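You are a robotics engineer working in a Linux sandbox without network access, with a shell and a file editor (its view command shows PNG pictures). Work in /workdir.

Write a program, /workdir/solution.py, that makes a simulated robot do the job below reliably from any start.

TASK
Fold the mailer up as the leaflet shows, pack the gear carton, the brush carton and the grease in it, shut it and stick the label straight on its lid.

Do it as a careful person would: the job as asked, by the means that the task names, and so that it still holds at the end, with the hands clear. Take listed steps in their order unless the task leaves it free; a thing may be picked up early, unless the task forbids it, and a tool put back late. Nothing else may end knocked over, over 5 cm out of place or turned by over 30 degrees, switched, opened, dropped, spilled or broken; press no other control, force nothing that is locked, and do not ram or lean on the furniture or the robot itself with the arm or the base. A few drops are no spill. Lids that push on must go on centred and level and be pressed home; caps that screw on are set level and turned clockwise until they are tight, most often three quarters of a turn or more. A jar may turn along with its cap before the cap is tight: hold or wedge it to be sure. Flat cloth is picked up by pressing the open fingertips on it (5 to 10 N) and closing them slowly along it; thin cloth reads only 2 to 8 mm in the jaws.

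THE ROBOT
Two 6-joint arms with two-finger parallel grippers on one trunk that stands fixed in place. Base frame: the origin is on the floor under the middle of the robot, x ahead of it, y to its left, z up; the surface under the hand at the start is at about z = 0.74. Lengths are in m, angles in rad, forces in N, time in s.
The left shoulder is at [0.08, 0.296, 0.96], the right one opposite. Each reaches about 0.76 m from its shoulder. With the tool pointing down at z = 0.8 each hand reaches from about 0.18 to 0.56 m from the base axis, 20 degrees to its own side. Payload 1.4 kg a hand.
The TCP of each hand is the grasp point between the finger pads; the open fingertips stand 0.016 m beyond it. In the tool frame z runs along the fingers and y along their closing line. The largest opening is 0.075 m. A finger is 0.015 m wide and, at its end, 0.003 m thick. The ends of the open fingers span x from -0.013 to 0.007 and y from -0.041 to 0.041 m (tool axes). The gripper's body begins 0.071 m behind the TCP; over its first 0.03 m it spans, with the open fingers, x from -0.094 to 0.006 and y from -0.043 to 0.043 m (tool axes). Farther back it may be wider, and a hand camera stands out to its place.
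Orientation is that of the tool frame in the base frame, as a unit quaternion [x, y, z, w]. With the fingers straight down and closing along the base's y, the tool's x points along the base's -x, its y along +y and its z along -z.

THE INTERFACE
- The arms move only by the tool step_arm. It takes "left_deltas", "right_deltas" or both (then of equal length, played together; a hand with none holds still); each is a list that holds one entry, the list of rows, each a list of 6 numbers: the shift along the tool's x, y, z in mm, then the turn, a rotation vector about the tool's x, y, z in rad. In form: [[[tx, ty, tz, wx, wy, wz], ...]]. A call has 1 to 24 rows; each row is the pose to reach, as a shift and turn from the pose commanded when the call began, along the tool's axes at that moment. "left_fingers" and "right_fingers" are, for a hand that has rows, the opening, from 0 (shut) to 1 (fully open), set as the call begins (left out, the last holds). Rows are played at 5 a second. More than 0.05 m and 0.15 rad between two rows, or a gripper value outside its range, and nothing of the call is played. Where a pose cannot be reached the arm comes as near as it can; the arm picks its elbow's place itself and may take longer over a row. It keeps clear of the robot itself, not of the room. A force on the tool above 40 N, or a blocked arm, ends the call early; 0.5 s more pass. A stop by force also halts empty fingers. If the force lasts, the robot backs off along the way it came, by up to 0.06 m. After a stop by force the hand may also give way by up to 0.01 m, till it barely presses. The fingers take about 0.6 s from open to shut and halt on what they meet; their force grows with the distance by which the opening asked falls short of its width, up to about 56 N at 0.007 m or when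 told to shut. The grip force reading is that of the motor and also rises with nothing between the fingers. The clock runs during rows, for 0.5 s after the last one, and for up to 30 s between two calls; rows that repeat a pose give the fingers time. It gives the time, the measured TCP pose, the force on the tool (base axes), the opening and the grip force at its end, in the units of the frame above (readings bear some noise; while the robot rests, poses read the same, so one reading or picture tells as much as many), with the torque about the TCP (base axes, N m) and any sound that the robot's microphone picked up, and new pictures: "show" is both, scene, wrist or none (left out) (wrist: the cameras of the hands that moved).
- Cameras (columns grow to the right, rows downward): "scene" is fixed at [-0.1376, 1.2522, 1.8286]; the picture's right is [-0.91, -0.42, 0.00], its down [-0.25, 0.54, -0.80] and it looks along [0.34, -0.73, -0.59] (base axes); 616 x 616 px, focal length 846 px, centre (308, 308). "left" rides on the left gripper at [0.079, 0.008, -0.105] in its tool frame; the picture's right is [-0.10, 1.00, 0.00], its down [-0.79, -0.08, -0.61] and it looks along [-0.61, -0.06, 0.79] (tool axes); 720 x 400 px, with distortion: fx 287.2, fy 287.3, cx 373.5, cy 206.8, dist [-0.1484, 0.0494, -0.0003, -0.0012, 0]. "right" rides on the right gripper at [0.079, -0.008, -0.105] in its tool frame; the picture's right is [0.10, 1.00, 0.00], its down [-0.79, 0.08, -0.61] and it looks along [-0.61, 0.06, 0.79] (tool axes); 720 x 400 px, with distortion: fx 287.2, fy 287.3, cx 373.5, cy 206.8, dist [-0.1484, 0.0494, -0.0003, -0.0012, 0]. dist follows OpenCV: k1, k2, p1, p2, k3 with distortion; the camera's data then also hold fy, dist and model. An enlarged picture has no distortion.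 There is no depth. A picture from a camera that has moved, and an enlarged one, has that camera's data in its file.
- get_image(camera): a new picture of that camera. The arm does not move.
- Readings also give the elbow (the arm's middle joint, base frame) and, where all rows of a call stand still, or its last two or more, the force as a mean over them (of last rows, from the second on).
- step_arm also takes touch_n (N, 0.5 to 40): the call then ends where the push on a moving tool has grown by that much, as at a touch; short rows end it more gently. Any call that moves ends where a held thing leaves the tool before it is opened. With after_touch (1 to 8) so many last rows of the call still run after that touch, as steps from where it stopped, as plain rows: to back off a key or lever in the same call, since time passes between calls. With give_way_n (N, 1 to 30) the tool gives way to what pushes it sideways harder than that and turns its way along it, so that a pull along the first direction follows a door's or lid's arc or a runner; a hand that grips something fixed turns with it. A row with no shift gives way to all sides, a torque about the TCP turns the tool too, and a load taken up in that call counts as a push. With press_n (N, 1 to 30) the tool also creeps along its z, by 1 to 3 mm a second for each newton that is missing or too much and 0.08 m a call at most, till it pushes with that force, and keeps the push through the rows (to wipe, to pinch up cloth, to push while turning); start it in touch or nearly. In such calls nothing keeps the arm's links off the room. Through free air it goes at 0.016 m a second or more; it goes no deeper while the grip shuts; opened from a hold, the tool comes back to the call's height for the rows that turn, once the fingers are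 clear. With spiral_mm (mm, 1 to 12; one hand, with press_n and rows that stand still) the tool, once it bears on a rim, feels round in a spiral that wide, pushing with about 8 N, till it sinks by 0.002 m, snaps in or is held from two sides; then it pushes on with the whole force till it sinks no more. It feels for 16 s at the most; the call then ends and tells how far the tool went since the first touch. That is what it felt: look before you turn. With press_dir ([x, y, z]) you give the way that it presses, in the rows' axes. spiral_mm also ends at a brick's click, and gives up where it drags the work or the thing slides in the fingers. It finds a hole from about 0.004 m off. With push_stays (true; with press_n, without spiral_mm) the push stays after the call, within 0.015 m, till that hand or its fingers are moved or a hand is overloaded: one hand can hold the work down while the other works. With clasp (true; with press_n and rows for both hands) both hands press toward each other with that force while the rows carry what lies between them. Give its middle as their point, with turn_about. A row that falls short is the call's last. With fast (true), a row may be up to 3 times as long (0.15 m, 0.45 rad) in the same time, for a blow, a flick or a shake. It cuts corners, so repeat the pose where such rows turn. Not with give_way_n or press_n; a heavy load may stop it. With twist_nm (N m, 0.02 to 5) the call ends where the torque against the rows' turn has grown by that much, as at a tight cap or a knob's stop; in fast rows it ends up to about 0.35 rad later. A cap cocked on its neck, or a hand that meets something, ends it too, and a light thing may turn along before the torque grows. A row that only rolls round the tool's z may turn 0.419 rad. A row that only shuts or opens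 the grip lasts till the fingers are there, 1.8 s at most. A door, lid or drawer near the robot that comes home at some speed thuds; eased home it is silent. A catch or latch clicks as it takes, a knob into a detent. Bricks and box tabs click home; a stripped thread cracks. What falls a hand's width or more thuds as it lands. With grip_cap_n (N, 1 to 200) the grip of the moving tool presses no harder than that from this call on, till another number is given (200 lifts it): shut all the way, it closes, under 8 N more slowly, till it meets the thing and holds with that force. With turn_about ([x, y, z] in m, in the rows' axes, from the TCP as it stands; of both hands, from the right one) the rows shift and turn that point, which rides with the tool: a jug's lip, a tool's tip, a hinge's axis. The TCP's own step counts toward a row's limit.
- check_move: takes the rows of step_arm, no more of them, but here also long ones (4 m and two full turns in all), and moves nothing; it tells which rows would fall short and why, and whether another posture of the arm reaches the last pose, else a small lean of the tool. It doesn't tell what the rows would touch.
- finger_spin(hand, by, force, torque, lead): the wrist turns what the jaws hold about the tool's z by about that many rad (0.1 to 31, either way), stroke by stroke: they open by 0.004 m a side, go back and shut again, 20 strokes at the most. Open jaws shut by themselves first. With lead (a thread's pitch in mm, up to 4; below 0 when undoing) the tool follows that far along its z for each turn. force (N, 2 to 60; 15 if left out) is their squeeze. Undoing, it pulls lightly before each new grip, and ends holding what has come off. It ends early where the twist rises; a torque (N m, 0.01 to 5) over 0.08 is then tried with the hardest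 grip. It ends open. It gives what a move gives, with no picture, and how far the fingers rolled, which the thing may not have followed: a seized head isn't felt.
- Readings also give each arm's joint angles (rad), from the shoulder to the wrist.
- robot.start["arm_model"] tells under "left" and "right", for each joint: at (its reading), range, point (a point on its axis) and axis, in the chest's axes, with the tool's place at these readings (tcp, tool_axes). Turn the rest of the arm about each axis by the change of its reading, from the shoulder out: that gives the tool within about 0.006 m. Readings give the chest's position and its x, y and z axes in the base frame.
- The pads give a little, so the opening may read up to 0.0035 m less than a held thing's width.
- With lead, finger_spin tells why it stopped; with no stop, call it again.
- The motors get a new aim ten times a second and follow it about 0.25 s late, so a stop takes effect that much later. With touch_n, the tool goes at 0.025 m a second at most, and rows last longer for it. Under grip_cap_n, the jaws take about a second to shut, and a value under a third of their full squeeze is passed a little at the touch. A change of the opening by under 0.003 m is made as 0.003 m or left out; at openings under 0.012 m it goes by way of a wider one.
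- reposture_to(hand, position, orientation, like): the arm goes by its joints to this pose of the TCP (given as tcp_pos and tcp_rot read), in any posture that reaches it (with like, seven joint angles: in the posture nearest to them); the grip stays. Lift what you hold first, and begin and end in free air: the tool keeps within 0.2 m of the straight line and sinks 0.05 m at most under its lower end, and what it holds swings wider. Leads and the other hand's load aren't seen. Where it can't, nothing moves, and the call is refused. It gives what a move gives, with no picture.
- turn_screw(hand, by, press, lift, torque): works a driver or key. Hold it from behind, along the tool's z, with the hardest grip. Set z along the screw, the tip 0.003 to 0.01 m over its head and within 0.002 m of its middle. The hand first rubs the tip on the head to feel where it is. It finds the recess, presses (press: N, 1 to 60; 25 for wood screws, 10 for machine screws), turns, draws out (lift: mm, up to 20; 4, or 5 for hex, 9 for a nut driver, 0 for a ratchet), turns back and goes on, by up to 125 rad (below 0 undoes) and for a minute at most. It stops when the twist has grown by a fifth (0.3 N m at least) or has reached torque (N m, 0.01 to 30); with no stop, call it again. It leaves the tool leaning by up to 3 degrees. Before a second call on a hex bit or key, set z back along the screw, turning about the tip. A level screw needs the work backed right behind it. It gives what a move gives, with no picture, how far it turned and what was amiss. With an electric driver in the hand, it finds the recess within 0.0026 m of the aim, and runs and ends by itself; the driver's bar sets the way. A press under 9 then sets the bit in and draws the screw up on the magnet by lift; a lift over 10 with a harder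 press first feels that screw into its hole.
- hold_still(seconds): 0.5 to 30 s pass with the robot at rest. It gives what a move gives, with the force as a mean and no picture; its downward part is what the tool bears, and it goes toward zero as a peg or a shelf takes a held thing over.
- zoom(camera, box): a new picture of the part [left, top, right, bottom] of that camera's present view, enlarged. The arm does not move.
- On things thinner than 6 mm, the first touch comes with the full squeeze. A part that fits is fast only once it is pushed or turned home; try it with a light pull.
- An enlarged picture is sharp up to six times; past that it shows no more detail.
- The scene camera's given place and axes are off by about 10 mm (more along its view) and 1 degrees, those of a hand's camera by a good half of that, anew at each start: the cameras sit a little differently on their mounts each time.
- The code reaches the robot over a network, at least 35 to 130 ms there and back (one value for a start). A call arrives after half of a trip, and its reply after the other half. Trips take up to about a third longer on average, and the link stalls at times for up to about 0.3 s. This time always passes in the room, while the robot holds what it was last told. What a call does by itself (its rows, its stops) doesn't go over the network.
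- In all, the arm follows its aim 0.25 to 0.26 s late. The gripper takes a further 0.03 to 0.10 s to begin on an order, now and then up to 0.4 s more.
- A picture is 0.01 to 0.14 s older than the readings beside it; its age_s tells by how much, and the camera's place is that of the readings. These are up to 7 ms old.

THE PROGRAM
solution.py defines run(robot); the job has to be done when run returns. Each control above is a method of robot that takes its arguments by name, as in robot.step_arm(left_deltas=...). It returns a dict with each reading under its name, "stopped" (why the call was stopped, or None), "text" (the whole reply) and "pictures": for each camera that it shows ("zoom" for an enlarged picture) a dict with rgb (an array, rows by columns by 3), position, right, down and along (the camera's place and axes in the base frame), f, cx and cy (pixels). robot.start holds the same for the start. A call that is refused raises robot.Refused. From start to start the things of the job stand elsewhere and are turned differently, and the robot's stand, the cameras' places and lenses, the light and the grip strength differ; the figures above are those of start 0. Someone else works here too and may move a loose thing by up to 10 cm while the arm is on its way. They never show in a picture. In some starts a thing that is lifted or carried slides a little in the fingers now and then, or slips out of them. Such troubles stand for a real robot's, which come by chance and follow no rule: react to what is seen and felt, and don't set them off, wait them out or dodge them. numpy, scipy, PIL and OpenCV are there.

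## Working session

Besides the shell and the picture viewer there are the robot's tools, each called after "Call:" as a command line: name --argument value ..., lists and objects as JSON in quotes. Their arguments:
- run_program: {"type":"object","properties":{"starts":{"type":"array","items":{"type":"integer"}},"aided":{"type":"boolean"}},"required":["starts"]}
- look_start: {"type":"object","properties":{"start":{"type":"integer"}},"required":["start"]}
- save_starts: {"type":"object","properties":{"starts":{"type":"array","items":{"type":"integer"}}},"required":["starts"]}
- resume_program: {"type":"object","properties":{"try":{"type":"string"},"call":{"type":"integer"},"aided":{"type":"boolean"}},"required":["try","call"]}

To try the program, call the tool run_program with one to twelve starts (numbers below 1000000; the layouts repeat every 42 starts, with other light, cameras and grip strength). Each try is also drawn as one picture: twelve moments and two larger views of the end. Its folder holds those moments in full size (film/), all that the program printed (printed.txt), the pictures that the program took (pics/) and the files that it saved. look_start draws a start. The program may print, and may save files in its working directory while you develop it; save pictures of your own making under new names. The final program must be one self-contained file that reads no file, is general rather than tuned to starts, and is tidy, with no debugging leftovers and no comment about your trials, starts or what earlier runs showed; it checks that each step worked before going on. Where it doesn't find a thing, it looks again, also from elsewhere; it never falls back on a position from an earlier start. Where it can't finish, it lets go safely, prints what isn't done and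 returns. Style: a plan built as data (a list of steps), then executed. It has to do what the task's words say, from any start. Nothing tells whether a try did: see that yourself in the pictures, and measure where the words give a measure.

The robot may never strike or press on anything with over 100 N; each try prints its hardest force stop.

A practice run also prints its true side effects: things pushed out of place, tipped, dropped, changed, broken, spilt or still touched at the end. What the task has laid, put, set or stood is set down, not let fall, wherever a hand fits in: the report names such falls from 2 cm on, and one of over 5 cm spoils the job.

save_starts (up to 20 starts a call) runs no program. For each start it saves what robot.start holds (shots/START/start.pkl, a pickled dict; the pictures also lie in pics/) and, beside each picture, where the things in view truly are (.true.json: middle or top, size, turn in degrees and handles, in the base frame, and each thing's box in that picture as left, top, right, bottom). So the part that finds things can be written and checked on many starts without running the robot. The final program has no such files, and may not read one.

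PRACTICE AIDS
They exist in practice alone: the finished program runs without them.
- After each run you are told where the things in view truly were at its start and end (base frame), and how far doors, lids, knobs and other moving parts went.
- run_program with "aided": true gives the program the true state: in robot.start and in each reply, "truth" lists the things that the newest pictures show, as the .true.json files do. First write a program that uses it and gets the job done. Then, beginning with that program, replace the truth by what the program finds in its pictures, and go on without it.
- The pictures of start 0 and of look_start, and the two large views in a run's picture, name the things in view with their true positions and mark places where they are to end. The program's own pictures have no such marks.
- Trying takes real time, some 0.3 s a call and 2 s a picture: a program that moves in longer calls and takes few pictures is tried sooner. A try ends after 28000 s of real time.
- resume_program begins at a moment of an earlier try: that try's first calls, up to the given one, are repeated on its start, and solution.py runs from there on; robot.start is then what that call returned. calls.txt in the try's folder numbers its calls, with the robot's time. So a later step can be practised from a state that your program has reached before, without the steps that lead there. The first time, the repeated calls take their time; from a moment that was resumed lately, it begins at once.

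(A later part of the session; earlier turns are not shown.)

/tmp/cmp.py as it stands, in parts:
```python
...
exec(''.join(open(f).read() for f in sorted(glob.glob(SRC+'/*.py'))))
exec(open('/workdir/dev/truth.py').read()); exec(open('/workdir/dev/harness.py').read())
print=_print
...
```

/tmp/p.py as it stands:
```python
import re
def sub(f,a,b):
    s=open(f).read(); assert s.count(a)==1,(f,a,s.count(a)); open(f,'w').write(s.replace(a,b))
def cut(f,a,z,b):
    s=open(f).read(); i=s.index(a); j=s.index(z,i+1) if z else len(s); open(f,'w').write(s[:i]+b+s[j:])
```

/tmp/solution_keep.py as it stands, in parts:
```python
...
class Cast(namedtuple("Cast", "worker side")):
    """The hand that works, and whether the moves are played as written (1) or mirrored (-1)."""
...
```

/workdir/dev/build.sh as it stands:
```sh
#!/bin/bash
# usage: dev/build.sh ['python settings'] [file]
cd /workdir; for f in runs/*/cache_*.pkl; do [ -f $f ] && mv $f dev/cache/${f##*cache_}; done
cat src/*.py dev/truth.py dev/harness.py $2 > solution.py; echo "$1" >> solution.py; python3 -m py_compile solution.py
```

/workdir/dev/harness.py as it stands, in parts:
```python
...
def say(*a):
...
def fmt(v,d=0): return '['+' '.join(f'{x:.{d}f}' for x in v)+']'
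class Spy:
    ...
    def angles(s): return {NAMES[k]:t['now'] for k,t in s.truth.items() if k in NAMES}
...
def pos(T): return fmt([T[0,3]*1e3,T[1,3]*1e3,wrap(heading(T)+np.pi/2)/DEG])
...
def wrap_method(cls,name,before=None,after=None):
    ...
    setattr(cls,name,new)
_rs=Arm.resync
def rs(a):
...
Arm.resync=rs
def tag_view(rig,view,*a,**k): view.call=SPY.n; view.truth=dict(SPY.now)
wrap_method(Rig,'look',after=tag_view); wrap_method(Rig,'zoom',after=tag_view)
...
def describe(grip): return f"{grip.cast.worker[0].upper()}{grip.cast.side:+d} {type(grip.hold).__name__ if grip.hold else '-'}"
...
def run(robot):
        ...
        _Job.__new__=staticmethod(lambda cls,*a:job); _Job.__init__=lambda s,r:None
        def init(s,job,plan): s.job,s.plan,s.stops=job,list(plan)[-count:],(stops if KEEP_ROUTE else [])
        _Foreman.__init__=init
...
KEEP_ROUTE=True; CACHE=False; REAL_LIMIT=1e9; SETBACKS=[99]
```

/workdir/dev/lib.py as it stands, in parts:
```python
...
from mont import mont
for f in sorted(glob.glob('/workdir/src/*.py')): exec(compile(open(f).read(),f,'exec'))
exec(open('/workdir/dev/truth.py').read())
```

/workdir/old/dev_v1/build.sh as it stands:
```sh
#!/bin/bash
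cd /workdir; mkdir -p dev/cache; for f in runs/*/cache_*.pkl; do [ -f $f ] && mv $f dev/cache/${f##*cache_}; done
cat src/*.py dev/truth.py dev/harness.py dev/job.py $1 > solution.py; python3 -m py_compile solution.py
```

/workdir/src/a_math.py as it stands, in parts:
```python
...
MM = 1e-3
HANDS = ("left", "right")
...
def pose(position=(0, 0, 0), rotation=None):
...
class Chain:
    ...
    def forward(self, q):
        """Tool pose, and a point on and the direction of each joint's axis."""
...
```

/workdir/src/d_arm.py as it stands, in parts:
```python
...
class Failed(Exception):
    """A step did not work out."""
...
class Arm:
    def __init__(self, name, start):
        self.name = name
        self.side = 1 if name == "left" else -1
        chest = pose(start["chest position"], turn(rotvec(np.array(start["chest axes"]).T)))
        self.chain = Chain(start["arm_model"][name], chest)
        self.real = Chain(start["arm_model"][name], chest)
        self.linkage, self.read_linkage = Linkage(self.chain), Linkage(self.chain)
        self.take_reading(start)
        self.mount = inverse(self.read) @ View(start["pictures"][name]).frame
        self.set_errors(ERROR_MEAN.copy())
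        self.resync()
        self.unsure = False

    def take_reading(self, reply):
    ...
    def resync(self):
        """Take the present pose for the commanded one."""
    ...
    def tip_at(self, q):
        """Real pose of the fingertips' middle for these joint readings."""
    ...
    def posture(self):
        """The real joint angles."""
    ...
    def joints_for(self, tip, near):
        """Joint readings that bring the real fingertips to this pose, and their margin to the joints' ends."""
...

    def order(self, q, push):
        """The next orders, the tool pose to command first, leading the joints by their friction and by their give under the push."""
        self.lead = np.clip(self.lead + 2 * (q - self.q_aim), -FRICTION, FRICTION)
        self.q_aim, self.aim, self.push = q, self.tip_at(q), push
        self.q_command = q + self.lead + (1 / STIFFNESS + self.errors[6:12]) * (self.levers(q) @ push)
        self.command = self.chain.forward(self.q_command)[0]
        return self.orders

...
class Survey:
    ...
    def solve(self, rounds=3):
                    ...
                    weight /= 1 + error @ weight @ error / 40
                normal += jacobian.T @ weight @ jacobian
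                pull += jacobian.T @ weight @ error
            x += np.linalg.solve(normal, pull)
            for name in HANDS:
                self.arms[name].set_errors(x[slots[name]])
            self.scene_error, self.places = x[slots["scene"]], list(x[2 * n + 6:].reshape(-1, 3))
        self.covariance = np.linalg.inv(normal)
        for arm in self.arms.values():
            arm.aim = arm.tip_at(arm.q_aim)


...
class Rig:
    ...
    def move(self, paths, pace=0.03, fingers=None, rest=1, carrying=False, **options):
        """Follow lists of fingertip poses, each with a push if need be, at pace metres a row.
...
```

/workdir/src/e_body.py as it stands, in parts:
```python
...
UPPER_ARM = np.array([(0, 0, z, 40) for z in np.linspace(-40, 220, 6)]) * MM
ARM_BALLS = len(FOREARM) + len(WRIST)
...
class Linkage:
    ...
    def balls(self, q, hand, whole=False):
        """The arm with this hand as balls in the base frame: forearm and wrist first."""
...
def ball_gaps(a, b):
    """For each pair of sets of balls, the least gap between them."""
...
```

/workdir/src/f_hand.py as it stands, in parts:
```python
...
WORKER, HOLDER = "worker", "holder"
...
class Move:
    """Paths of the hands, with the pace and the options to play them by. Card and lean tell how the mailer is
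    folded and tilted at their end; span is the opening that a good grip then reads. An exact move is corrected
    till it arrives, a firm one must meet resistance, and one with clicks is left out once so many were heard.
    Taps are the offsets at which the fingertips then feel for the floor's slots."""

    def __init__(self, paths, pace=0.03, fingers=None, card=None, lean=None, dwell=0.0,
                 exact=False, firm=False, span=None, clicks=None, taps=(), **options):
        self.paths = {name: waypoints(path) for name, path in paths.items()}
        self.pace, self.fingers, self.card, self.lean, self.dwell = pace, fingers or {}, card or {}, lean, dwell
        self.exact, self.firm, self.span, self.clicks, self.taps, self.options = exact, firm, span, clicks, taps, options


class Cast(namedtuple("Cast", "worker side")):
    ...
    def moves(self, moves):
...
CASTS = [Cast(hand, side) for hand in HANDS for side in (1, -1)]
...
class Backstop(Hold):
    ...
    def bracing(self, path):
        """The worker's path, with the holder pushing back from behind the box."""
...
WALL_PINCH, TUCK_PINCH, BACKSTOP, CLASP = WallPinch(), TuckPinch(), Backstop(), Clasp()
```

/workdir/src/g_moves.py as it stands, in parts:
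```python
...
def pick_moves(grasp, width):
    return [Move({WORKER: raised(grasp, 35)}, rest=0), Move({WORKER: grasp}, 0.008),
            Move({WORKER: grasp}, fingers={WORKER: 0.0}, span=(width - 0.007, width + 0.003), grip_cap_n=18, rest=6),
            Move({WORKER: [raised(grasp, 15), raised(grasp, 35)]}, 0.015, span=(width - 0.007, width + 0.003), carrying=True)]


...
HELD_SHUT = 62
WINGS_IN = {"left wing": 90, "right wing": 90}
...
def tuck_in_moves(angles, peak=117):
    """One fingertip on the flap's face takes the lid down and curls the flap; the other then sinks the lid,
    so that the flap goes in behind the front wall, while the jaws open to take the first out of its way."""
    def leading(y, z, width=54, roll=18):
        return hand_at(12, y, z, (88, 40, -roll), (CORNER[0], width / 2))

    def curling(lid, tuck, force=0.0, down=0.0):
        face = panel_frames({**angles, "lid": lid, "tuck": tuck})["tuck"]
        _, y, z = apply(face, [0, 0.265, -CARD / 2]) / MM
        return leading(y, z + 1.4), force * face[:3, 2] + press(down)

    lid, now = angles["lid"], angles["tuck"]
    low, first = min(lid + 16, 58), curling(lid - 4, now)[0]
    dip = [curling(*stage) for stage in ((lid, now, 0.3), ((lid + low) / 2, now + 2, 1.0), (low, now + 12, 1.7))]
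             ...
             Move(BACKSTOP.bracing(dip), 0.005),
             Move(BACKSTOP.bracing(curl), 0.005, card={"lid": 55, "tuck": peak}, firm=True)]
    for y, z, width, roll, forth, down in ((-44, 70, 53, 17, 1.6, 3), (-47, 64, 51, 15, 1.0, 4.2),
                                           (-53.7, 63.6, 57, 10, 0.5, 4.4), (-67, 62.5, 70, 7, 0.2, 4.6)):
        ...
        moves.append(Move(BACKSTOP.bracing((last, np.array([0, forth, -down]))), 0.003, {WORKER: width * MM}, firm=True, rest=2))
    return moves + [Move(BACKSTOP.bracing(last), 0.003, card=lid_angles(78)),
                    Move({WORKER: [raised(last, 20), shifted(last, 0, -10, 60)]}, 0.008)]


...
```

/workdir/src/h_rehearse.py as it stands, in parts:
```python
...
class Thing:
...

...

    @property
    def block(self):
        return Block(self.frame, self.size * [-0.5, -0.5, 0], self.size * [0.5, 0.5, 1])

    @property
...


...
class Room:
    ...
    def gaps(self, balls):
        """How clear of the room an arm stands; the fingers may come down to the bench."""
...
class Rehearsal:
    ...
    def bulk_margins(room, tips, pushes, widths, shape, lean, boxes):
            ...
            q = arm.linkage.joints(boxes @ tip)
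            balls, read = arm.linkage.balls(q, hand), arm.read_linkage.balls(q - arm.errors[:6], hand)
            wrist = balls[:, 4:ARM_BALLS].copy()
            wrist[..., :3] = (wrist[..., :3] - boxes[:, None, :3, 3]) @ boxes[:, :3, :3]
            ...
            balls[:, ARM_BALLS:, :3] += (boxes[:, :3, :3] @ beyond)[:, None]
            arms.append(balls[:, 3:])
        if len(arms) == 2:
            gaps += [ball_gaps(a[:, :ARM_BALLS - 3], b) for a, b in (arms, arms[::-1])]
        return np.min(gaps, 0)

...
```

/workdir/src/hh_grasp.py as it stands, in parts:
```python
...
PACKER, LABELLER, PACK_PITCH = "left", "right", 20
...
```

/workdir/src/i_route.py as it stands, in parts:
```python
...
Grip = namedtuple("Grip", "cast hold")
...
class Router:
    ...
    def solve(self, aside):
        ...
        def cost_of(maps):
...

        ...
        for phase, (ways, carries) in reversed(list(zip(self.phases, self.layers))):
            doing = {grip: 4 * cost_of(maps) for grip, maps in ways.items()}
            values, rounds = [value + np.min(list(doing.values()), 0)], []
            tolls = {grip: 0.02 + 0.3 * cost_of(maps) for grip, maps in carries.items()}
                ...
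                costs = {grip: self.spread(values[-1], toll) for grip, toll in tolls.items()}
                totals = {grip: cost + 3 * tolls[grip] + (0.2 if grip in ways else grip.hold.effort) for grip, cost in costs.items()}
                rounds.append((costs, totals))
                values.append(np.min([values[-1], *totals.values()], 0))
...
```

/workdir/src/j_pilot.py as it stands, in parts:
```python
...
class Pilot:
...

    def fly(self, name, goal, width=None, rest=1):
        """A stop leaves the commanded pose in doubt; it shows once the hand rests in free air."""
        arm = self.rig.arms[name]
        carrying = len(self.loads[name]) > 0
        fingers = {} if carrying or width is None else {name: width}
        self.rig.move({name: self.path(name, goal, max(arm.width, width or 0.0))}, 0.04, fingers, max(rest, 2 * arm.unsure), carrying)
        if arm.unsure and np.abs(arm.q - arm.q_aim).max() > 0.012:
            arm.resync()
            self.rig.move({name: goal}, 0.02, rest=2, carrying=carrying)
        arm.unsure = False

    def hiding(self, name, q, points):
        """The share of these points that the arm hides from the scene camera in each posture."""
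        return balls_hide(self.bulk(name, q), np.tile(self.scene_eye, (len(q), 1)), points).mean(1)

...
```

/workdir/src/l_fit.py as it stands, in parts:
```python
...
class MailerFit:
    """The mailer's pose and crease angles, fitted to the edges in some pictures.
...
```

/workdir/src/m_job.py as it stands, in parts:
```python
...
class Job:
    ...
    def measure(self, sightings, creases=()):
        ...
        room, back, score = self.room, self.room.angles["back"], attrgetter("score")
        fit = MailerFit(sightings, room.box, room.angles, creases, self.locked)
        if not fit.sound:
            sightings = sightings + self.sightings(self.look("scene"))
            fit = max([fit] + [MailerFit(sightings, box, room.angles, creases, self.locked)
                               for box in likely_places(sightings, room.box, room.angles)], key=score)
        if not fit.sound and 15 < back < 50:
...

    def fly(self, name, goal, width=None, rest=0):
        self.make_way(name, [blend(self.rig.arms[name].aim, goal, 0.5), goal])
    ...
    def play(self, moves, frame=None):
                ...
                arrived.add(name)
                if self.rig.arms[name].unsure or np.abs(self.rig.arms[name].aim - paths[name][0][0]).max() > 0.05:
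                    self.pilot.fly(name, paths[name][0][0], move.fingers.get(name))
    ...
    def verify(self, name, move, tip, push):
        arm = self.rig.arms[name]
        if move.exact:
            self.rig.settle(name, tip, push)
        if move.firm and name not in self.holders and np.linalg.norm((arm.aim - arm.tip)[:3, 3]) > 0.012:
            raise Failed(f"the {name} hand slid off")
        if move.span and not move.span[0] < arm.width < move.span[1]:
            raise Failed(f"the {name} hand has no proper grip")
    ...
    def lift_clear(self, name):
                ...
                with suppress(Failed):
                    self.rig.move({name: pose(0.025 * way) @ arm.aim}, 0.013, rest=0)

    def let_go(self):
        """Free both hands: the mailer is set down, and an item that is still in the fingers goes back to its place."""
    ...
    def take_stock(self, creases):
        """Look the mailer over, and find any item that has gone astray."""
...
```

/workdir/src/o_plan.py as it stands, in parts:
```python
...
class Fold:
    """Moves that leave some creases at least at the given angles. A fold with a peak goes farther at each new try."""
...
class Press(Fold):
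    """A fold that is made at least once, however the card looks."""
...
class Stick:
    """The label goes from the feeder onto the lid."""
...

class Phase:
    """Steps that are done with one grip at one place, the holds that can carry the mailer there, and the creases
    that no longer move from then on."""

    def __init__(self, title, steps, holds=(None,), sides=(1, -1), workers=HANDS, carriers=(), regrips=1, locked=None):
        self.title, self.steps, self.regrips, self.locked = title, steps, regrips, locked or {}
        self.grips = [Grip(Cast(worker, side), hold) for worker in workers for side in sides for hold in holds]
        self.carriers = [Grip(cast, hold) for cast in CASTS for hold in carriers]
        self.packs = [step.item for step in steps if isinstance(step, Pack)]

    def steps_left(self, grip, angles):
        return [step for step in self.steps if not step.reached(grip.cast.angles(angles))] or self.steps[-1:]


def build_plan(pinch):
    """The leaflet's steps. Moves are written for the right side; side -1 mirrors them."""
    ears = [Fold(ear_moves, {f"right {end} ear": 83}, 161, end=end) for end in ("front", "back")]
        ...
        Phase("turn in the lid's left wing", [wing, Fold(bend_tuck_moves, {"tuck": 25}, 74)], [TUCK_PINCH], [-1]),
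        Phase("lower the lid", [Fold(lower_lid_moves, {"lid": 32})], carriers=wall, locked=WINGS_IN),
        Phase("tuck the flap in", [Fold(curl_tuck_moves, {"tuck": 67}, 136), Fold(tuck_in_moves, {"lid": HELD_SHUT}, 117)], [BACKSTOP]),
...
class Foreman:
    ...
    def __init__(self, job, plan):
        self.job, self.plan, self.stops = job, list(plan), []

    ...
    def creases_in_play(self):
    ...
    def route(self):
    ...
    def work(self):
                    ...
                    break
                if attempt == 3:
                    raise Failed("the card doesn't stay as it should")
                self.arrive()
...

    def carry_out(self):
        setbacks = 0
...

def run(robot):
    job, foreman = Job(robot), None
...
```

View /tmp/m.png

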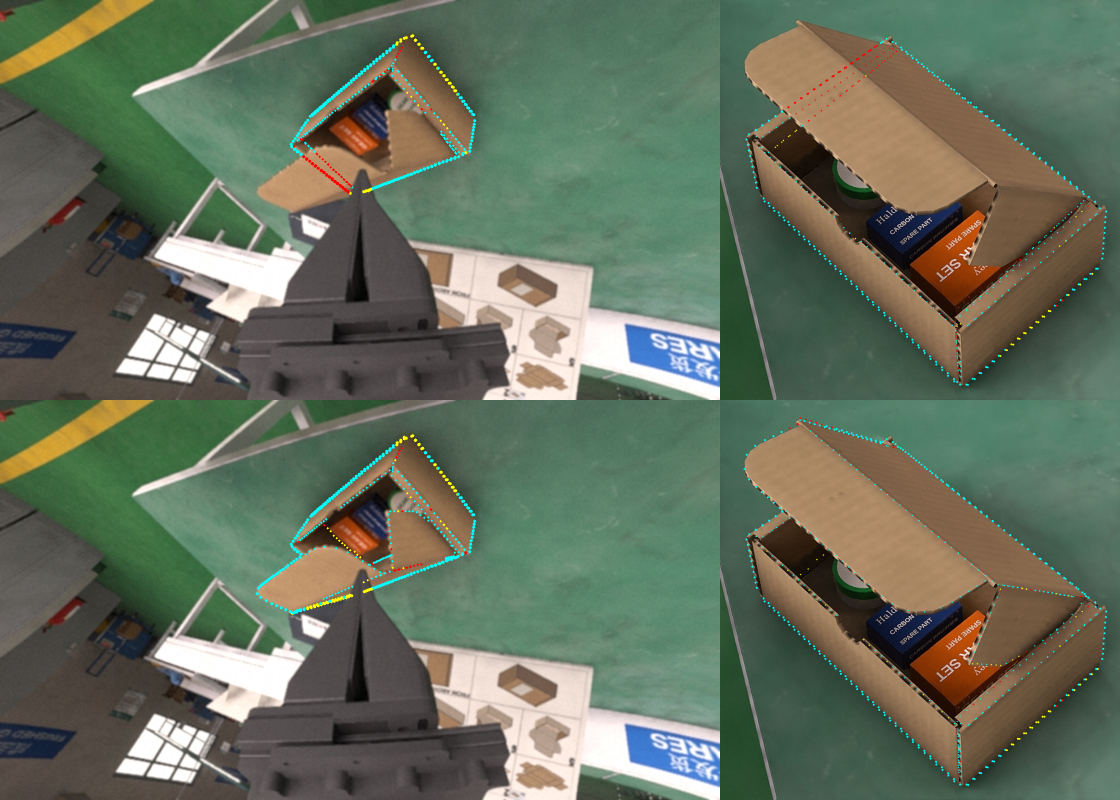

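```bash
cd /workdir; for r in runs/09[01]_*; do n=$(grep -c 'do tuck_in' $r/log.txt); [ $n -gt 0 ] && { echo "== $r $n $(grep -m1 'do tuck_in' $r/log.txt) $(grep -B1 -m1 'do tuck_in' $r/log.txt | head -1 | cut -c22-40)"; grep -A10 -m1 'do tuck_in' $r/log.txt | grep -v ' [LR] \[-\?[0-9]* [5-9][0-9] ' | tail -n +2 | head -0; }; done; for r in 090_start61 090_start70 091_start109 091_start121 091_start87 091_start101; do echo == $r; grep -A18 -m1 'do tuck_in' runs/$r/log.txt | awk '/\. [0-9]+ [LR]/{ if ($0 !~ /w4[123]\./) print }' | cut -c1-110; done
```

```text
== runs/090_start20 1   do tuck_in_moves  L-1 Backstop try 0 666  666] [370 -19 4] m
== runs/090_start58 1   do tuck_in_moves  L-1 Backstop try 0 626  626] [366 48 10] m
== runs/090_start60 1   do tuck_in_moves  L-1 Backstop try 0 592  592] [350 49 10] m
== runs/090_start61 1   do tuck_in_moves  L-1 Backstop try 0 586  586] [344 12 4] mo
== runs/090_start64 1   do tuck_in_moves  L-1 Backstop try 0 595  595] [362 -7 7] mo
== runs/090_start66 1   do tuck_in_moves  L-1 Backstop try 0 593  593] [373 -19 8] m
== runs/090_start69 1   do tuck_in_moves  L-1 Backstop try 0 590  590] [378 -45 8] m
== runs/090_start70 1   do tuck_in_moves  L-1 Backstop try 0 636  636] [360 -63 -2] 
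== runs/090_start73 1   do tuck_in_moves  L-1 Backstop try 0 606  606] [354 -59 5] m
== runs/090_start75 1   do tuck_in_moves  L-1 Backstop try 0 590  590] [339 -55 1] m
== runs/090_start77 1   do tuck_in_moves  L-1 Backstop try 0 596  596] [356 -16 7] m
== runs/091_start101 6   do tuck_in_moves  R+1 Backstop try 0 633  633] [406 -16 38] 
== runs/091_start109 1   do tuck_in_moves  R+1 Backstop try 0 630  630] [392 -72 31] 
== runs/091_start116 1   do tuck_in_moves  R+1 Backstop try 0 645  645] [421 -96 28] 
== runs/091_start120 1   do tuck_in_moves  R+1 Backstop try 0 692  692] [410 40 43] m
== runs/091_start121 2   do tuck_in_moves  R+1 Backstop try 0 628  628] [399 -115 31]
== runs/091_start124 3   do tuck_in_moves  R+1 Backstop try 0 639  639] [436 11 44] m
== runs/091_start87 4   do tuck_in_moves  R+1 Backstop try 0 619  619] [399 -32 36] 
== runs/091_start88 2   do tuck_in_moves  R+1 Backstop try 0 595  595] [409 -91 28] 
== runs/091_start92 1   do tuck_in_moves  R+1 Backstop try 0 622  622] [402 -91 28] 
== 090_start61
     . 588 L [-9 -17 154] m[1 -0 0] F[0 0 -0] w54.5  box[-0.8 -0.2 -0.2]
     . 589 L [-12 -32 106] m[3 -3 3] F[-0 1 0] w54.5 tuck=91 lid=50 box[-0.9 -0.9 -0.5]
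     . 590 L [-12 -16 91] m[4 0 3] F[0 3 -1] w54.5 tuck=116 lid=54 box[-0.9 -1.1 -0.7]
     . 591 L [-11 -17 81] m[3 -2 1] F[1 2 -4] w52.8 tuck=120 lid=61 box[-0.9 -1.1 -0.7]
     . 592 L [-11 -20 74] m[3 -3 0] F[1 1 -5] w50.4 lid=70 box[-0.9 -1.2 -0.4]
     . 593 L [-11 -23 72] m[2 -3 -0] F[1 0 -5] w57.6 lid=73 tuck=108 box[-0.9 -1.5 -0.5]
     . 594 L [-11 -23 71] m[2 -9 -0] F[-0 -1 -4] w69.8 tuck=102 box[-0.9 -1.5 -0.5]
     . 595 L [-8 -26 73] m[-1 -7 -2] F[-0 -1 -0] w69.8  box[-0.9 -1.5 -0.5]
     . 596 L [-10 -41 131] m[1 -1 -1] F[1 0 -1] w69.6  box[-0.9 -1.5 -0.5]
== 090_start70
     . 638 L [-10 -22 160] m[1 5 -1] F[1 1 -2] w53.6  box[1.7 -0.1 0.4]
     . 639 L [-11 -36 114] m[3 0 -0] F[2 2 -3] w53.6 tuck=83 lid=47 box[1.6 -0.5 -0.5]
     . 640 L [-11 -19 93] m[3 2 1] F[2 3 -3] w53.6 tuck=112 lid=52 box[1.6 -1.2 -0.5]
     . 641 L [-11 -21 85] m[3 1 -4] F[3 3 -6] w53.2 lid=58 box[1.6 -1.2 -0.5]
     . 642 L [-11 -24 77] m[3 1 -3] F[2 1 -7] w50.6 lid=69 box[1.6 -1.4 -0.6]
     . 643 L [-11 -25 73] m[3 -1 -0] F[0 -0 -4] w56.8 tuck=102 lid=74 box[1.6 -1.4 -0.6]
     . 644 L [-12 -30 70] m[3 -3 1] F[0 -1 -3] w70.0 lid=76 box[1.6 -1.4 -0.6]
     . 645 L [-10 -32 71] m[1 -1 0] F[-0 -1 0] w69.8  box[1.6 -1.4 -0.6]
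     . 646 L [-9 -45 131] m[0 2 -1] F[0 0 -1] w69.8  box[1.7 -1.5 -0.5]
== 091_start109
     . 632 R [8 -23 150] m[0 2 -0] F[-0 1 -1] w53.6  box[0.4 0.1 -0.2]
     . 633 R [10 -34 106] m[-2 -2 -1] F[-1 1 -2] w54.0 tuck=89 lid=50 box[0.4 -0.4 0.3]
     . 634 R [9 -17 93] m[-1 -0 -0] F[-0 2 -2] w54.0 tuck=117 lid=52 box[0.7 -1.3 1.1]
     . 635 R [10 -19 82] m[-2 -1 -1] F[-1 1 -3] w53.3 lid=58 box[0.7 -1.3 1.1]
     . 636 R [10 -20 78] m[-2 -3 -4] F[-1 1 -5] w50.7 lid=65 box[0.7 -1.3 1.1]
     . 637 R [10 -24 73] m[-2 -3 -1] F[-0 0 -4] w57.0 tuck=106 lid=71 box[0.7 -1.3 1.1]
     . 638 R [13 -21 70] m[-4 -12 1] F[-0 -1 -3] w70.3 tuck=103 box[0.7 -1.3 1.1]
== 091_start121
     . 630 R [9 -15 154] m[-1 -3 -3] F[-0 0 -2] w54.3  box[-0.1 -0.1 0.1]
     . 631 R [9 -28 110] m[-1 -6 -4] F[-0 1 -2] w54.3 tuck=95 lid=47 box[-0.2 -0.3 -0.0]
     . 632 R [9 -11 97] m[-1 -5 -3] F[-0 3 -3] w54.6 tuck=121 lid=49 box[0.1 -1.2 0.6]
     . 633 R [11 -12 84] m[-3 -8 -2] F[-0 1 -3] w54.3 tuck=124 lid=53 box[-0.0 -1.4 0.6]
     . 634 R [11 -13 81] m[-2 -10 -6] F[-1 1 -6] w51.0 tuck=127 lid=58 box[0.5 -2.5 0.6]
     . 649 R [10 -8 165] m[-1 -3 -3] F[-0 1 -2] w53.5  box[-0.2 0.0 -0.2]
== 091_start87
     . 621 R [7 -19 155] m[2 -1 -6] F[-0 0 -1] w53.9  box[-0.3 -0.8 0.0]
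     . 622 R [8 -31 110] m[0 -3 -6] F[-0 1 -2] w54.2 tuck=93 lid=47 box[-0.2 -0.9 0.2]
     . 623 R [9 -14 98] m[-0 -3 -6] F[-1 3 -3] w54.2 tuck=118 lid=49 box[-0.2 -0.9 0.2]
     . 624 R [9 -15 87] m[-1 -5 -6] F[-1 1 -4] w52.5 tuck=121 lid=54 box[-0.2 -0.9 0.1]
     . 625 R [9 -17 81] m[-1 -6 -7] F[-1 1 -6] w49.9 lid=61 box[-0.2 -0.9 0.1]
     . 626 R [9 -21 78] m[-0 -5 -6] F[-0 0 -6] w57.1 tuck=112 lid=66 box[-0.2 -0.9 0.1]
     . 627 R [11 -21 74] m[-2 -12 -3] F[-0 -1 -4] w70.2 tuck=104 box[-0.2 -0.9 0.1]
== 091_start101
     . 635 R [8 -21 151] m[-0 2 1] F[-0 0 0] w54.2  box[-0.4 -0.5 0.3]
     . 636 R [10 -33 108] m[-2 -2 -1] F[-0 2 -2] w54.6 tuck=92 lid=48 box[-0.7 -1.4 0.8]
     . 637 R [9 -17 91] m[-1 -0 0] F[-0 2 -2] w54.6 tuck=118 lid=52 box[-0.7 -2.4 1.3]
     . 638 R [9 -18 85] m[-1 -2 -3] F[-1 2 -4] w51.9 tuck=121 lid=56 box[-0.8 -2.6 1.2]
     . 639 R [10 -20 78] m[-2 -3 -4] F[-1 1 -6] w50.3 lid=64 box[-0.6 -2.7 1.0]
     . 640 R [10 -22 75] m[-1 -4 -2] F[-0 0 -5] w58.5 lid=68 tuck=112 box[-0.4 -2.8 0.9]
     . 641 R [11 -22 74] m[-3 -10 -3] F[-0 -1 -5] w69.4 lid=67 tuck=104 box[-0.4 -2.8 0.9]
     . 642 R [9 -24 76] m[-0 -9 -5] F[-0 -1 -1] w69.4  box[-0.4 -2.8 0.9]
     . 643 R [10 -42 131] m[-1 -1 -0] F[-0 0 -0] w69.4 tuck=75 lid=40 box[-0.5 -2.8 0.8]
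```

```bash
cd /workdir; cat > /tmp/e10.py <<'E'
exec(open('/tmp/p.py').read())
S='/workdir/src/'
# desync
sub(S+'d_arm.py','''        self.resync()
        self.unsure = False
''','''        self.resync()
        self.rests = np.inf
''')
sub(S+'d_arm.py','''    @property
    def orders(self):''','''    def trim(self):
        """A stop leaves the commanded pose in doubt. It is taken to be the mean of what the rests in free air have shown since."""
        self.rests += 1
        shift = (self.q - self.q_aim) / self.rests
        self.q_aim, self.q_command = self.q_aim + shift, self.q_command + shift
        self.aim, self.command = self.tip_at(self.q_aim), self.chain.forward(self.q_command)[0]

    @property
    def orders(self):''')
sub(S+'d_arm.py','''            for arm in self.arms.values():
                arm.unsure |= bool(stop or short)
''','''            for name in HANDS if stop else paths if short else ():
                self.arms[name].rests = 0
''')
sub(S+'d_arm.py','''    def order(self, q, push):''','''    def within_reach(self, tip):
        """A fingertip pose near this one that keeps the joints off their ends."""
        return self.tip_at(self.joints_for(tip, self.q_aim)[0].clip(self.chain.low + 0.09, self.chain.high - 0.09))

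    def order(self, q, push):''')
cut(S+'j_pilot.py','    def fly(self','    def hiding','''    def fly(self, name, goal, width=None, rest=1):
        """Open fingers that are near something get clear of it before they shut."""
        arm, carrying = self.rig.arms[name], len(self.loads[name]) > 0
        fingers = {} if carrying or width is None else {name: width}
        path, rest = self.path(name, goal, max(arm.width, width or 0.0)), rest if arm.rests else 2
        if fingers and width < arm.width - 0.01 and len(path) > 3 and self.gaps(name, arm.posture[None], arm.width)[0] < 0.008:
            self.rig.move({name: path[:3]}, 0.04, rest=0)
            path = path[3:]
        self.rig.move({name: path}, 0.04, fingers, rest, carrying)
        if rest > 1:
            arm.trim()

''')
sub(S+'m_job.py','if self.rig.arms[name].unsure or','if not self.rig.arms[name].rests or')
sub(S+'m_job.py','self.rig.move({name: pose(0.025 * way) @ arm.aim}, 0.013, rest=0)','self.rig.move({name: arm.within_reach(pose(0.025 * way) @ arm.aim)}, 0.013, rest=0)')
# fit
sub(S+'m_job.py','''        fit = MailerFit(sightings, room.box, room.angles, creases, self.locked)
''','''        fit = MailerFit(sightings, room.box, room.angles, creases, self.locked)
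        if creases:
            as_expected = MailerFit(sightings, room.box, room.angles, (), self.locked)
            fit = as_expected if as_expected.score > fit.score + 12 else fit
''')
# blocked descent
sub(S+'f_hand.py','''till it arrives, a firm one must meet resistance, and one with clicks is left out once so many were heard.
    Taps are''','''till it arrives, a firm one must meet resistance, a free one must not, and one with clicks is left out once so many
    were heard. Taps are''')
sub(S+'f_hand.py','exact=False, firm=False, span=None','exact=False, firm=False, free=False, span=None')
sub(S+'f_hand.py','''        self.exact, self.firm, self.span, self.clicks, self.taps, self.options = exact, firm, span, clicks, taps, options''',
'''        self.exact, self.firm, self.free, self.span = exact, firm, free, span
        self.clicks, self.taps, self.options = clicks, taps, options''')
sub(S+'m_job.py','''        if move.span and not''','''        if move.free and (arm.tip - arm.aim)[2, 3] > 0.008:
            raise Failed(f"the {name} hand came down on something")
        if move.span and not''')
sub(S+'g_moves.py','Move({WORKER: grasp}, 0.008),','Move({WORKER: grasp}, 0.008, free=True),')
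# upper arm
sub(S+'h_rehearse.py','''            balls, read = arm.linkage.balls(q, hand), arm.read_linkage.balls(q - arm.errors[:6], hand)
''','''            balls, upper = np.split(arm.linkage.balls(q, hand, whole=True), [-len(UPPER_ARM)], 1)
            read = arm.read_linkage.balls(q - arm.errors[:6], hand)
''')
sub(S+'h_rehearse.py','''            arms.append(balls[:, 3:])
        if len(arms) == 2:
            gaps += [ball_gaps(a[:, :ARM_BALLS - 3], b) for a, b in (arms, arms[::-1])]
''','''            arms.append((np.hstack([upper[:, 2:], balls[:, :ARM_BALLS]]), balls))
        if len(arms) == 2:
            gaps += [ball_gaps(arm, other) for (arm, _), (_, other) in (arms, arms[::-1])]
''')
# tuck
cut(S+'g_moves.py','    for y, z, width, roll, forth, down in ((-44','    return moves + [Move(BACKSTOP','''    for y, z, width, roll, forth, down in ((-44, 70, 53, 17, 1.6, 3), (-47, 64, 51, 14, 1.0, 4.2),
                                           (-53.7, 63.6, 57, 8, 0.3, 4.6), (-67, 63, 70, 3, -0.5, 5)):
        last = leading(y + 0.6 * (peak - 117), z, width, roll)
        moves.append(Move(BACKSTOP.bracing((last, np.array([0, forth, -down]))), 0.003, {WORKER: width * MM},
                          firm=roll > 15, exact=roll < 15, rest=2))
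''')
E
python3 /tmp/e10.py; grep -n "unsure" src/* dev/*.py; sed -n 60,119p src/a_math.py
```

```text
dev/harness.py:169:        for a in job.rig.arms.values(): a.set_errors(a.errors); a.unsure=False
def hinge(point, axis, angle):
    rotation = turn(np.asarray(axis, float) * angle)
    return pose(point - rotation @ point, rotation)


def blend(a, b, share):
    step = rotvec(a[:3, :3].T @ b[:3, :3])
    return pose(a[:3, 3] + share * (b[:3, 3] - a[:3, 3]), a[:3, :3] @ turn(step * share))


def unit(vector):
    vector = np.asarray(vector, float)
    return vector / np.linalg.norm(vector, axis=-1, keepdims=True)


def flat_pose(x, y, yaw, z=0.0):
    return pose([x, y, z], turn(UP * yaw))


def heading(frame):
    return np.arctan2(frame[1, 0], frame[0, 0])


def wrap(angle, period=2 * np.pi):
    return (angle + period / 2) % period - period / 2


class Chain:
    """Kinematics of one arm in the base frame."""

    def __init__(self, model, chest):
        self.used = [k for k, axis in enumerate(model["axis"]) if np.any(axis)]
        self.axis = unit(np.array(model["axis"])[self.used] @ chest[:3, :3].T)
        self.point = apply(chest, np.array(model["point"])[self.used])
        self.at = np.array(model["at"])[self.used]
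        self.low, self.high = np.array(model["range"])[self.used].T
        u, _, vt = np.linalg.svd(np.array(model["tool_axes"]).T)
        self.tool = chest @ pose(model["tcp"], u @ vt)

    def forward(self, q):
        """Tool pose, and a point on and the direction of each joint's axis."""
        frame, points, axes = np.eye(4), [], []
        for point, axis, angle in zip(self.point, self.axis, q - self.at):
            points.append(apply(frame, point))
            axes.append(frame[:3, :3] @ axis)
            frame = frame @ hinge(point, axis, angle)
        return frame @ self.tool, np.array(points), np.array(axes)

    def solve(self, target, q):
        """Joint angles near q for a tool pose, and their distance from the joints' ends."""
        q = np.array(q, float)
        for _ in range(40):
            tool, points, axes = self.forward(q)
            error = np.r_[target[:3, 3] - tool[:3, 3], 0.2 * rotvec(target[:3, :3] @ tool[:3, :3].T)]
            if np.linalg.norm(error) < 2e-5:
                return q, min((q - self.low).min(), (self.high - q).min())
            jacobian = np.vstack([np.cross(axes, tool[:3, 3] - points).T, 0.2 * axes.T])
            step = np.linalg.solve(jacobian.T @ jacobian + 1e-5 * np.eye(6), jacobian.T @ error)
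            q += step * min(1.0, 0.4 / np.abs(step).max())
        return q, -1.0
```

```bash
cd /workdir; cat > /tmp/e11.py <<'E'
exec(open('/tmp/p.py').read())
S='/workdir/src/'
sub(S+'m_job.py','        if move.exact:\n','        if move.exact and name not in self.holders:\n')
cut(S+'o_plan.py','class Phase:','    def steps_left','''class Phase:
    """Steps that are done with one grip at one place. Carriers are the holds that can bring the mailer there, if only
    with some reluctance. Locked creases no longer move from then on; needs are the least angles to begin with."""

    def __init__(self, title, steps, holds=(None,), sides=(1, -1), workers=HANDS, carriers=(), regrips=1, reluctance=0,
                 locked=None, needs=None):
        self.title, self.steps, self.regrips, self.reluctance = title, steps, regrips, reluctance
        self.locked, self.needs, self.bad_places = locked or {}, needs or {}, []
        self.grips = [Grip(Cast(worker, side), hold) for worker in workers for side in sides for hold in holds]
        self.carriers = [Grip(cast, hold) for cast in CASTS for hold in carriers]
        self.packs = [step.item for step in steps if isinstance(step, Pack)]

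    def ready(self, angles):
        return all(angles[crease] >= least for crease, least in self.needs.items())

''')
cut(S+'o_plan.py','        Phase("lower the lid"','    ]\n','''        Phase("lower the lid", [Fold(lower_lid_moves, {"lid": 32})], carriers=wall, reluctance=8, locked=WINGS_IN),
        Phase("tuck the flap in", [Fold(curl_tuck_moves, {"tuck": 67}, 136), Fold(tuck_in_moves, {"lid": HELD_SHUT}, 117)],
              [BACKSTOP], carriers=[CLASP], reluctance=9),
        Phase("press the lid home", [Press(press_lid_moves, {"lid": 87})], carriers=[CLASP], reluctance=4, needs={"lid": HELD_SHUT}),
        Phase("stick the label on", [Stick(pinch)], sides=[pinch.cast.side], workers=[LABELLER], carriers=[CLASP]),
''')
sub(S+'o_plan.py','self.job, self.plan, self.stops = job, list(plan), []','self.job, self.plan, self.stops, self.finished = job, list(plan), [], []')
sub(S+'o_plan.py','''                if attempt == 3:
''','''                if attempt == 3 or not self.plan[0].ready(job.room.angles):
''')
cut(S+'o_plan.py','    def carry_out','def run(','''    def recover(self, setbacks):
        """Go back a phase if its work has come undone, and elsewhere on the bench if the trouble persists."""
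        job = self.job
        job.let_go()
        job.take_stock(self.creases_in_play())
        if not self.plan[0].ready(job.room.angles):
            self.plan, self.stops = [self.finished.pop()] + self.plan, []
        elif setbacks > 1 and self.stops and self.plan[0].carriers:
            self.plan[0].bad_places.append(job.room.box)
            self.route()

    def carry_out(self):
        setbacks, patience = 0, 12
        while self.plan:
            try:
                if setbacks:
                    self.recover(setbacks)
                self.work()
            except Failed as trouble:
                setbacks, patience = setbacks + 1, patience - 1
                print(f"Setback at '{self.plan[0].title}': {trouble}")
                if setbacks > 5 or not patience or isinstance(trouble, Hopeless):
                    raise
            else:
                self.finished.append(self.plan.pop(0))
                setbacks, self.stops = 0, self.stops[1:]


''')
sub(S+'i_route.py','''            doing = {grip: 4 * cost_of(maps) for grip, maps in ways.items()}
''','''            unease = sum(12 * (np.abs(self.boxes - place).max(-2) @ [0.15, 0, 0, 1] < 0.06) for place in phase.bad_places)
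            doing = {grip: 4 * cost_of(maps) + unease for grip, maps in ways.items()}
''')
sub(S+'i_route.py','''                totals = {grip: cost + 3 * tolls[grip] + (0.2 if grip in ways else grip.hold.effort) for grip, cost in costs.items()}
''','''                totals = {grip: cost + 3 * tolls[grip] + (0.2 if grip in ways else grip.hold.effort) + phase.reluctance
                          for grip, cost in costs.items()}
''')
sub('/workdir/dev/harness.py','a.unsure=False',"a.rests=getattr(a,'rests',np.inf)")
sub('/workdir/dev/harness.py',"s.job,s.plan,s.stops=job,list(plan)[-count:],(stops if KEEP_ROUTE else [])","s.job,s.plan,s.stops,s.finished=job,list(plan)[-count:],(stops if KEEP_ROUTE else []),list(plan)[:-count]")
cut('/workdir/dev/harness.py','_rs=Arm.resync','def tag_view','''wrap_method(Arm,'trim',before=lambda a:(a.rests<3 or np.abs(a.q-a.q_aim).max()>0.012) and say('   trim',a.name,a.rests,fmt((a.q-a.q_aim)*1e3)))
''')
E
python3 /tmp/e11.py; cat /tmp/cmp.py; cat dev/dry.py | head -80
```

```text
import os,sys; os.environ['OMP_NUM_THREADS']='1'; os.environ['OPENBLAS_NUM_THREADS']='1'
import glob,time
SRC=sys.argv[1]
exec(''.join(open(f).read() for f in sorted(glob.glob(SRC+'/*.py'))))
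exec(open('/workdir/dev/truth.py').read()); exec(open('/workdir/dev/harness.py').read())
print=_print
for d in sys.argv[2:]:
    f=sorted(glob.glob(d+'/ck_*.pkl'),key=lambda f:int(f.split('ck_')[1][:-4]))
    if not f: continue
    job=load(f[0])[0]
    for a in job.rig.arms.values(): a.read_linkage=Linkage(a.chain)
    t0=time.time(); plan=build_plan(label_pinch_for(job.room)); stops,aside=Router(job.room,plan).best()
    print(d[-11:],f'{time.time()-t0:.0f}s',aside,None if not stops else ([round(st.rehearsal.margins(job.room,st.box[None])[0]*1e3) for st in stops],''.join(str(len(st.legs)) for st in stops)),flush=True)
"""kinematic dry run: python3 dev/dry.py START"""
import os,sys; os.environ['OMP_NUM_THREADS']='1'; os.environ['OPENBLAS_NUM_THREADS']='1'
N=int(sys.argv[1]); os.makedirs(f'/tmp/dry/{N}',exist_ok=True); os.chdir(f'/tmp/dry/{N}')
if os.path.exists('log.txt'): os.remove('log.txt')
exec(open('/workdir/dev/rooms.py').read())
exec(compile(open('/workdir/dev/harness.py').read(),'harness','exec'))
ROOM,BLANK,LABEL=true_room(N)
class Fake:
    class Refused(Exception): pass
    def __init__(s,n):
        s.start=pickle.load(open(f'/workdir/shots/{n}/start.pkl','rb'))
        s.r={k:v for k,v in s.start.items() if k!='pictures'}; s.r['text']=''; s.r['pictures']={}; s.r['stopped']=None
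        s.arms={h:Arm(h,s.start) for h in HANDS}; s.T={h:a.read for h,a in s.arms.items()}; s.q={h:a.q for h,a in s.arms.items()}
    def step_arm(s,**k):
        for h in s.T:
            if h+'_deltas' in k:
                rows=np.array(k[h+'_deltas'][0]); assert len(rows)<=24; T0=s.T[h]
                for d in rows:
                    T=T0@nudge(d*[1e-3,1e-3,1e-3,1,1,1]); e=twist(inverse(s.T[h])@T)
                    assert np.linalg.norm(e[:3])<0.05 and np.linalg.norm(e[3:])<0.15,e
                    s.T[h]=T; s.q[h],m=s.arms[h].chain.solve(T,s.q[h])
                    if m<0.02: say('   joint margin',h,m)
                a=JOB.rig.arms[h]; T=a.chain.forward(a.q_aim)[0]
                s.r[h+'_tcp_pos']=T[:3,3].tolist(); s.r[h+'_tcp_rot']=Rotation.from_matrix(T[:3,:3]).as_quat().tolist(); s.r[h+'_joint angles']=np.insert(a.q_aim,2,0).tolist()
                if h+'_fingers' in k: s.r[h+'_gripper_width']=k[h+'_fingers']*0.075
        s.r['t']+=len(rows)*0.2+0.6
        return dict(s.r)
    def hold_still(s,seconds): s.r['t']+=seconds; return dict(s.r)
    def get_image(s,camera): return dict(text='',pictures={camera:s.start['pictures'][camera]})
    def zoom(s,camera,box): return dict(text='',pictures={'zoom':s.start['pictures'][camera]})
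DRY=1
def _get_ready(job):
    global JOB; JOB=job; r=job.room; r.box=BLANK; r.edge,r.leaflet,r.items,r.feeder,r.label=ROOM.edge,ROOM.leaflet,dict(ROOM.items),ROOM.feeder,LABEL
    for h in HANDS: job.park(h)
Job.notice=lambda j,n,v:not(n=='label' and j.rig.arms[LABELLER].tip[2,3]>0.88 and np.linalg.norm((j.rig.arms[LABELLER].tip-j.room.label)[:2,3])<0.08 and TAKEN)
TAKEN=[]; _tl=Job.play
def play(j,moves,frame=None):
    _tl(j,moves,frame)
    if frame is j.room.label: TAKEN.append(1)
    if any(m.clicks for m in moves): j.rig.clicks+=2
Job.play=play
Job.verify=lambda *a:None; Job.feel=lambda *a:np.eye(4); Job.sightings=lambda j,*v:[]
def cp(job,item): job.look_at(PACKER,apply(job.room.box,BOX_INSIDE[::23]),0.2,0.3); job.packed.add(item)
Job.locate=cp
Stick.seen_on_lid=staticmethod(lambda j:np.eye(4) if TAKEN else None)
if len(sys.argv)>2: exec(sys.argv[2])
run(Fake(N))
```

```bash
cd /workdir; python3 - <<'E'
exec(open('/tmp/p.py').read())
sub('/tmp/cmp.py',"for st in stops)),flush","for st in stops),describe(stops[12].grip),pos(stops[12].box)),flush")
E
(python3 /tmp/cmp.py src runs/091_start123 runs/090_start36 runs/091_start101 runs/091_start87 > /tmp/c1.txt 2>&1 &) ; python3 dev/dry.py 7 > /tmp/d7.txt 2>&1; tail -3 /tmp/d7.txt; grep -c . /tmp/dry/7/log.txt; grep '^##\|^!!!!' /tmp/dry/7/log.txt | tail -4; python3 /tmp/cmp.py src runs/091_start121 runs/091_start93; cat /tmp/c1.txt
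```

```text
80
## tuck the flap in | call 476 t 935 pics 117 cpu 93 real 94
## press the lid home | call 506 t 992 pics 125 cpu 96 real 97
## stick the label on | call 518 t 1013 pics 129 cpu 97 real 97
## end call 584 t 1126 pics 141 cpu 99 real 100
91_start121 56s ('brush carton',) ([24, 16, 32, 33, 23, 19, 22, 18, 26, 26, 24, 28, 33, 38, 12], '110011010100001', 'L-1 Backstop', '[359 -68 5]')
091_start93 50s ('brush carton', 'grease') ([35, 19, 22, 30, 23, 19, 21, 27, 25, 33, 26, 33, 32, 33, 12], '110011001100001', 'L-1 Backstop', '[368 -52 3]')
91_start123 50s () ([24, 12, 29, 29, 20, 21, 22, 20, 21, 31, 26, 38, 32, 38, 12], '110011101100001', 'R+1 Backstop', '[371 -60 3]')
090_start36 48s ('grease',) ([12, 22, 29, 31, 19, 19, 23, 19, 24, 55, 40, 29, 12, 29, 12], '111011111101000', 'R+1 Backstop', '[404 27 44]')
91_start101 42s () ([23, 21, 11, 29, 15, 20, 24, 22, 22, 39, 23, 39, 31, 39, 12], '110011111100001', 'L-1 Backstop', '[377 9 8]')
```

```bash
cd /workdir; cp -r src old/src_v10; dev/build.sh "CACHE=False; SETBACKS=[7]; REAL_LIMIT=3000"; (python3 /tmp/cmp.py src runs/091_start{109,116,120,124,88,92,96} runs/090_start{20,58,60,61} > /tmp/c2.txt 2>&1 &)
```

```text
(no output)
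```

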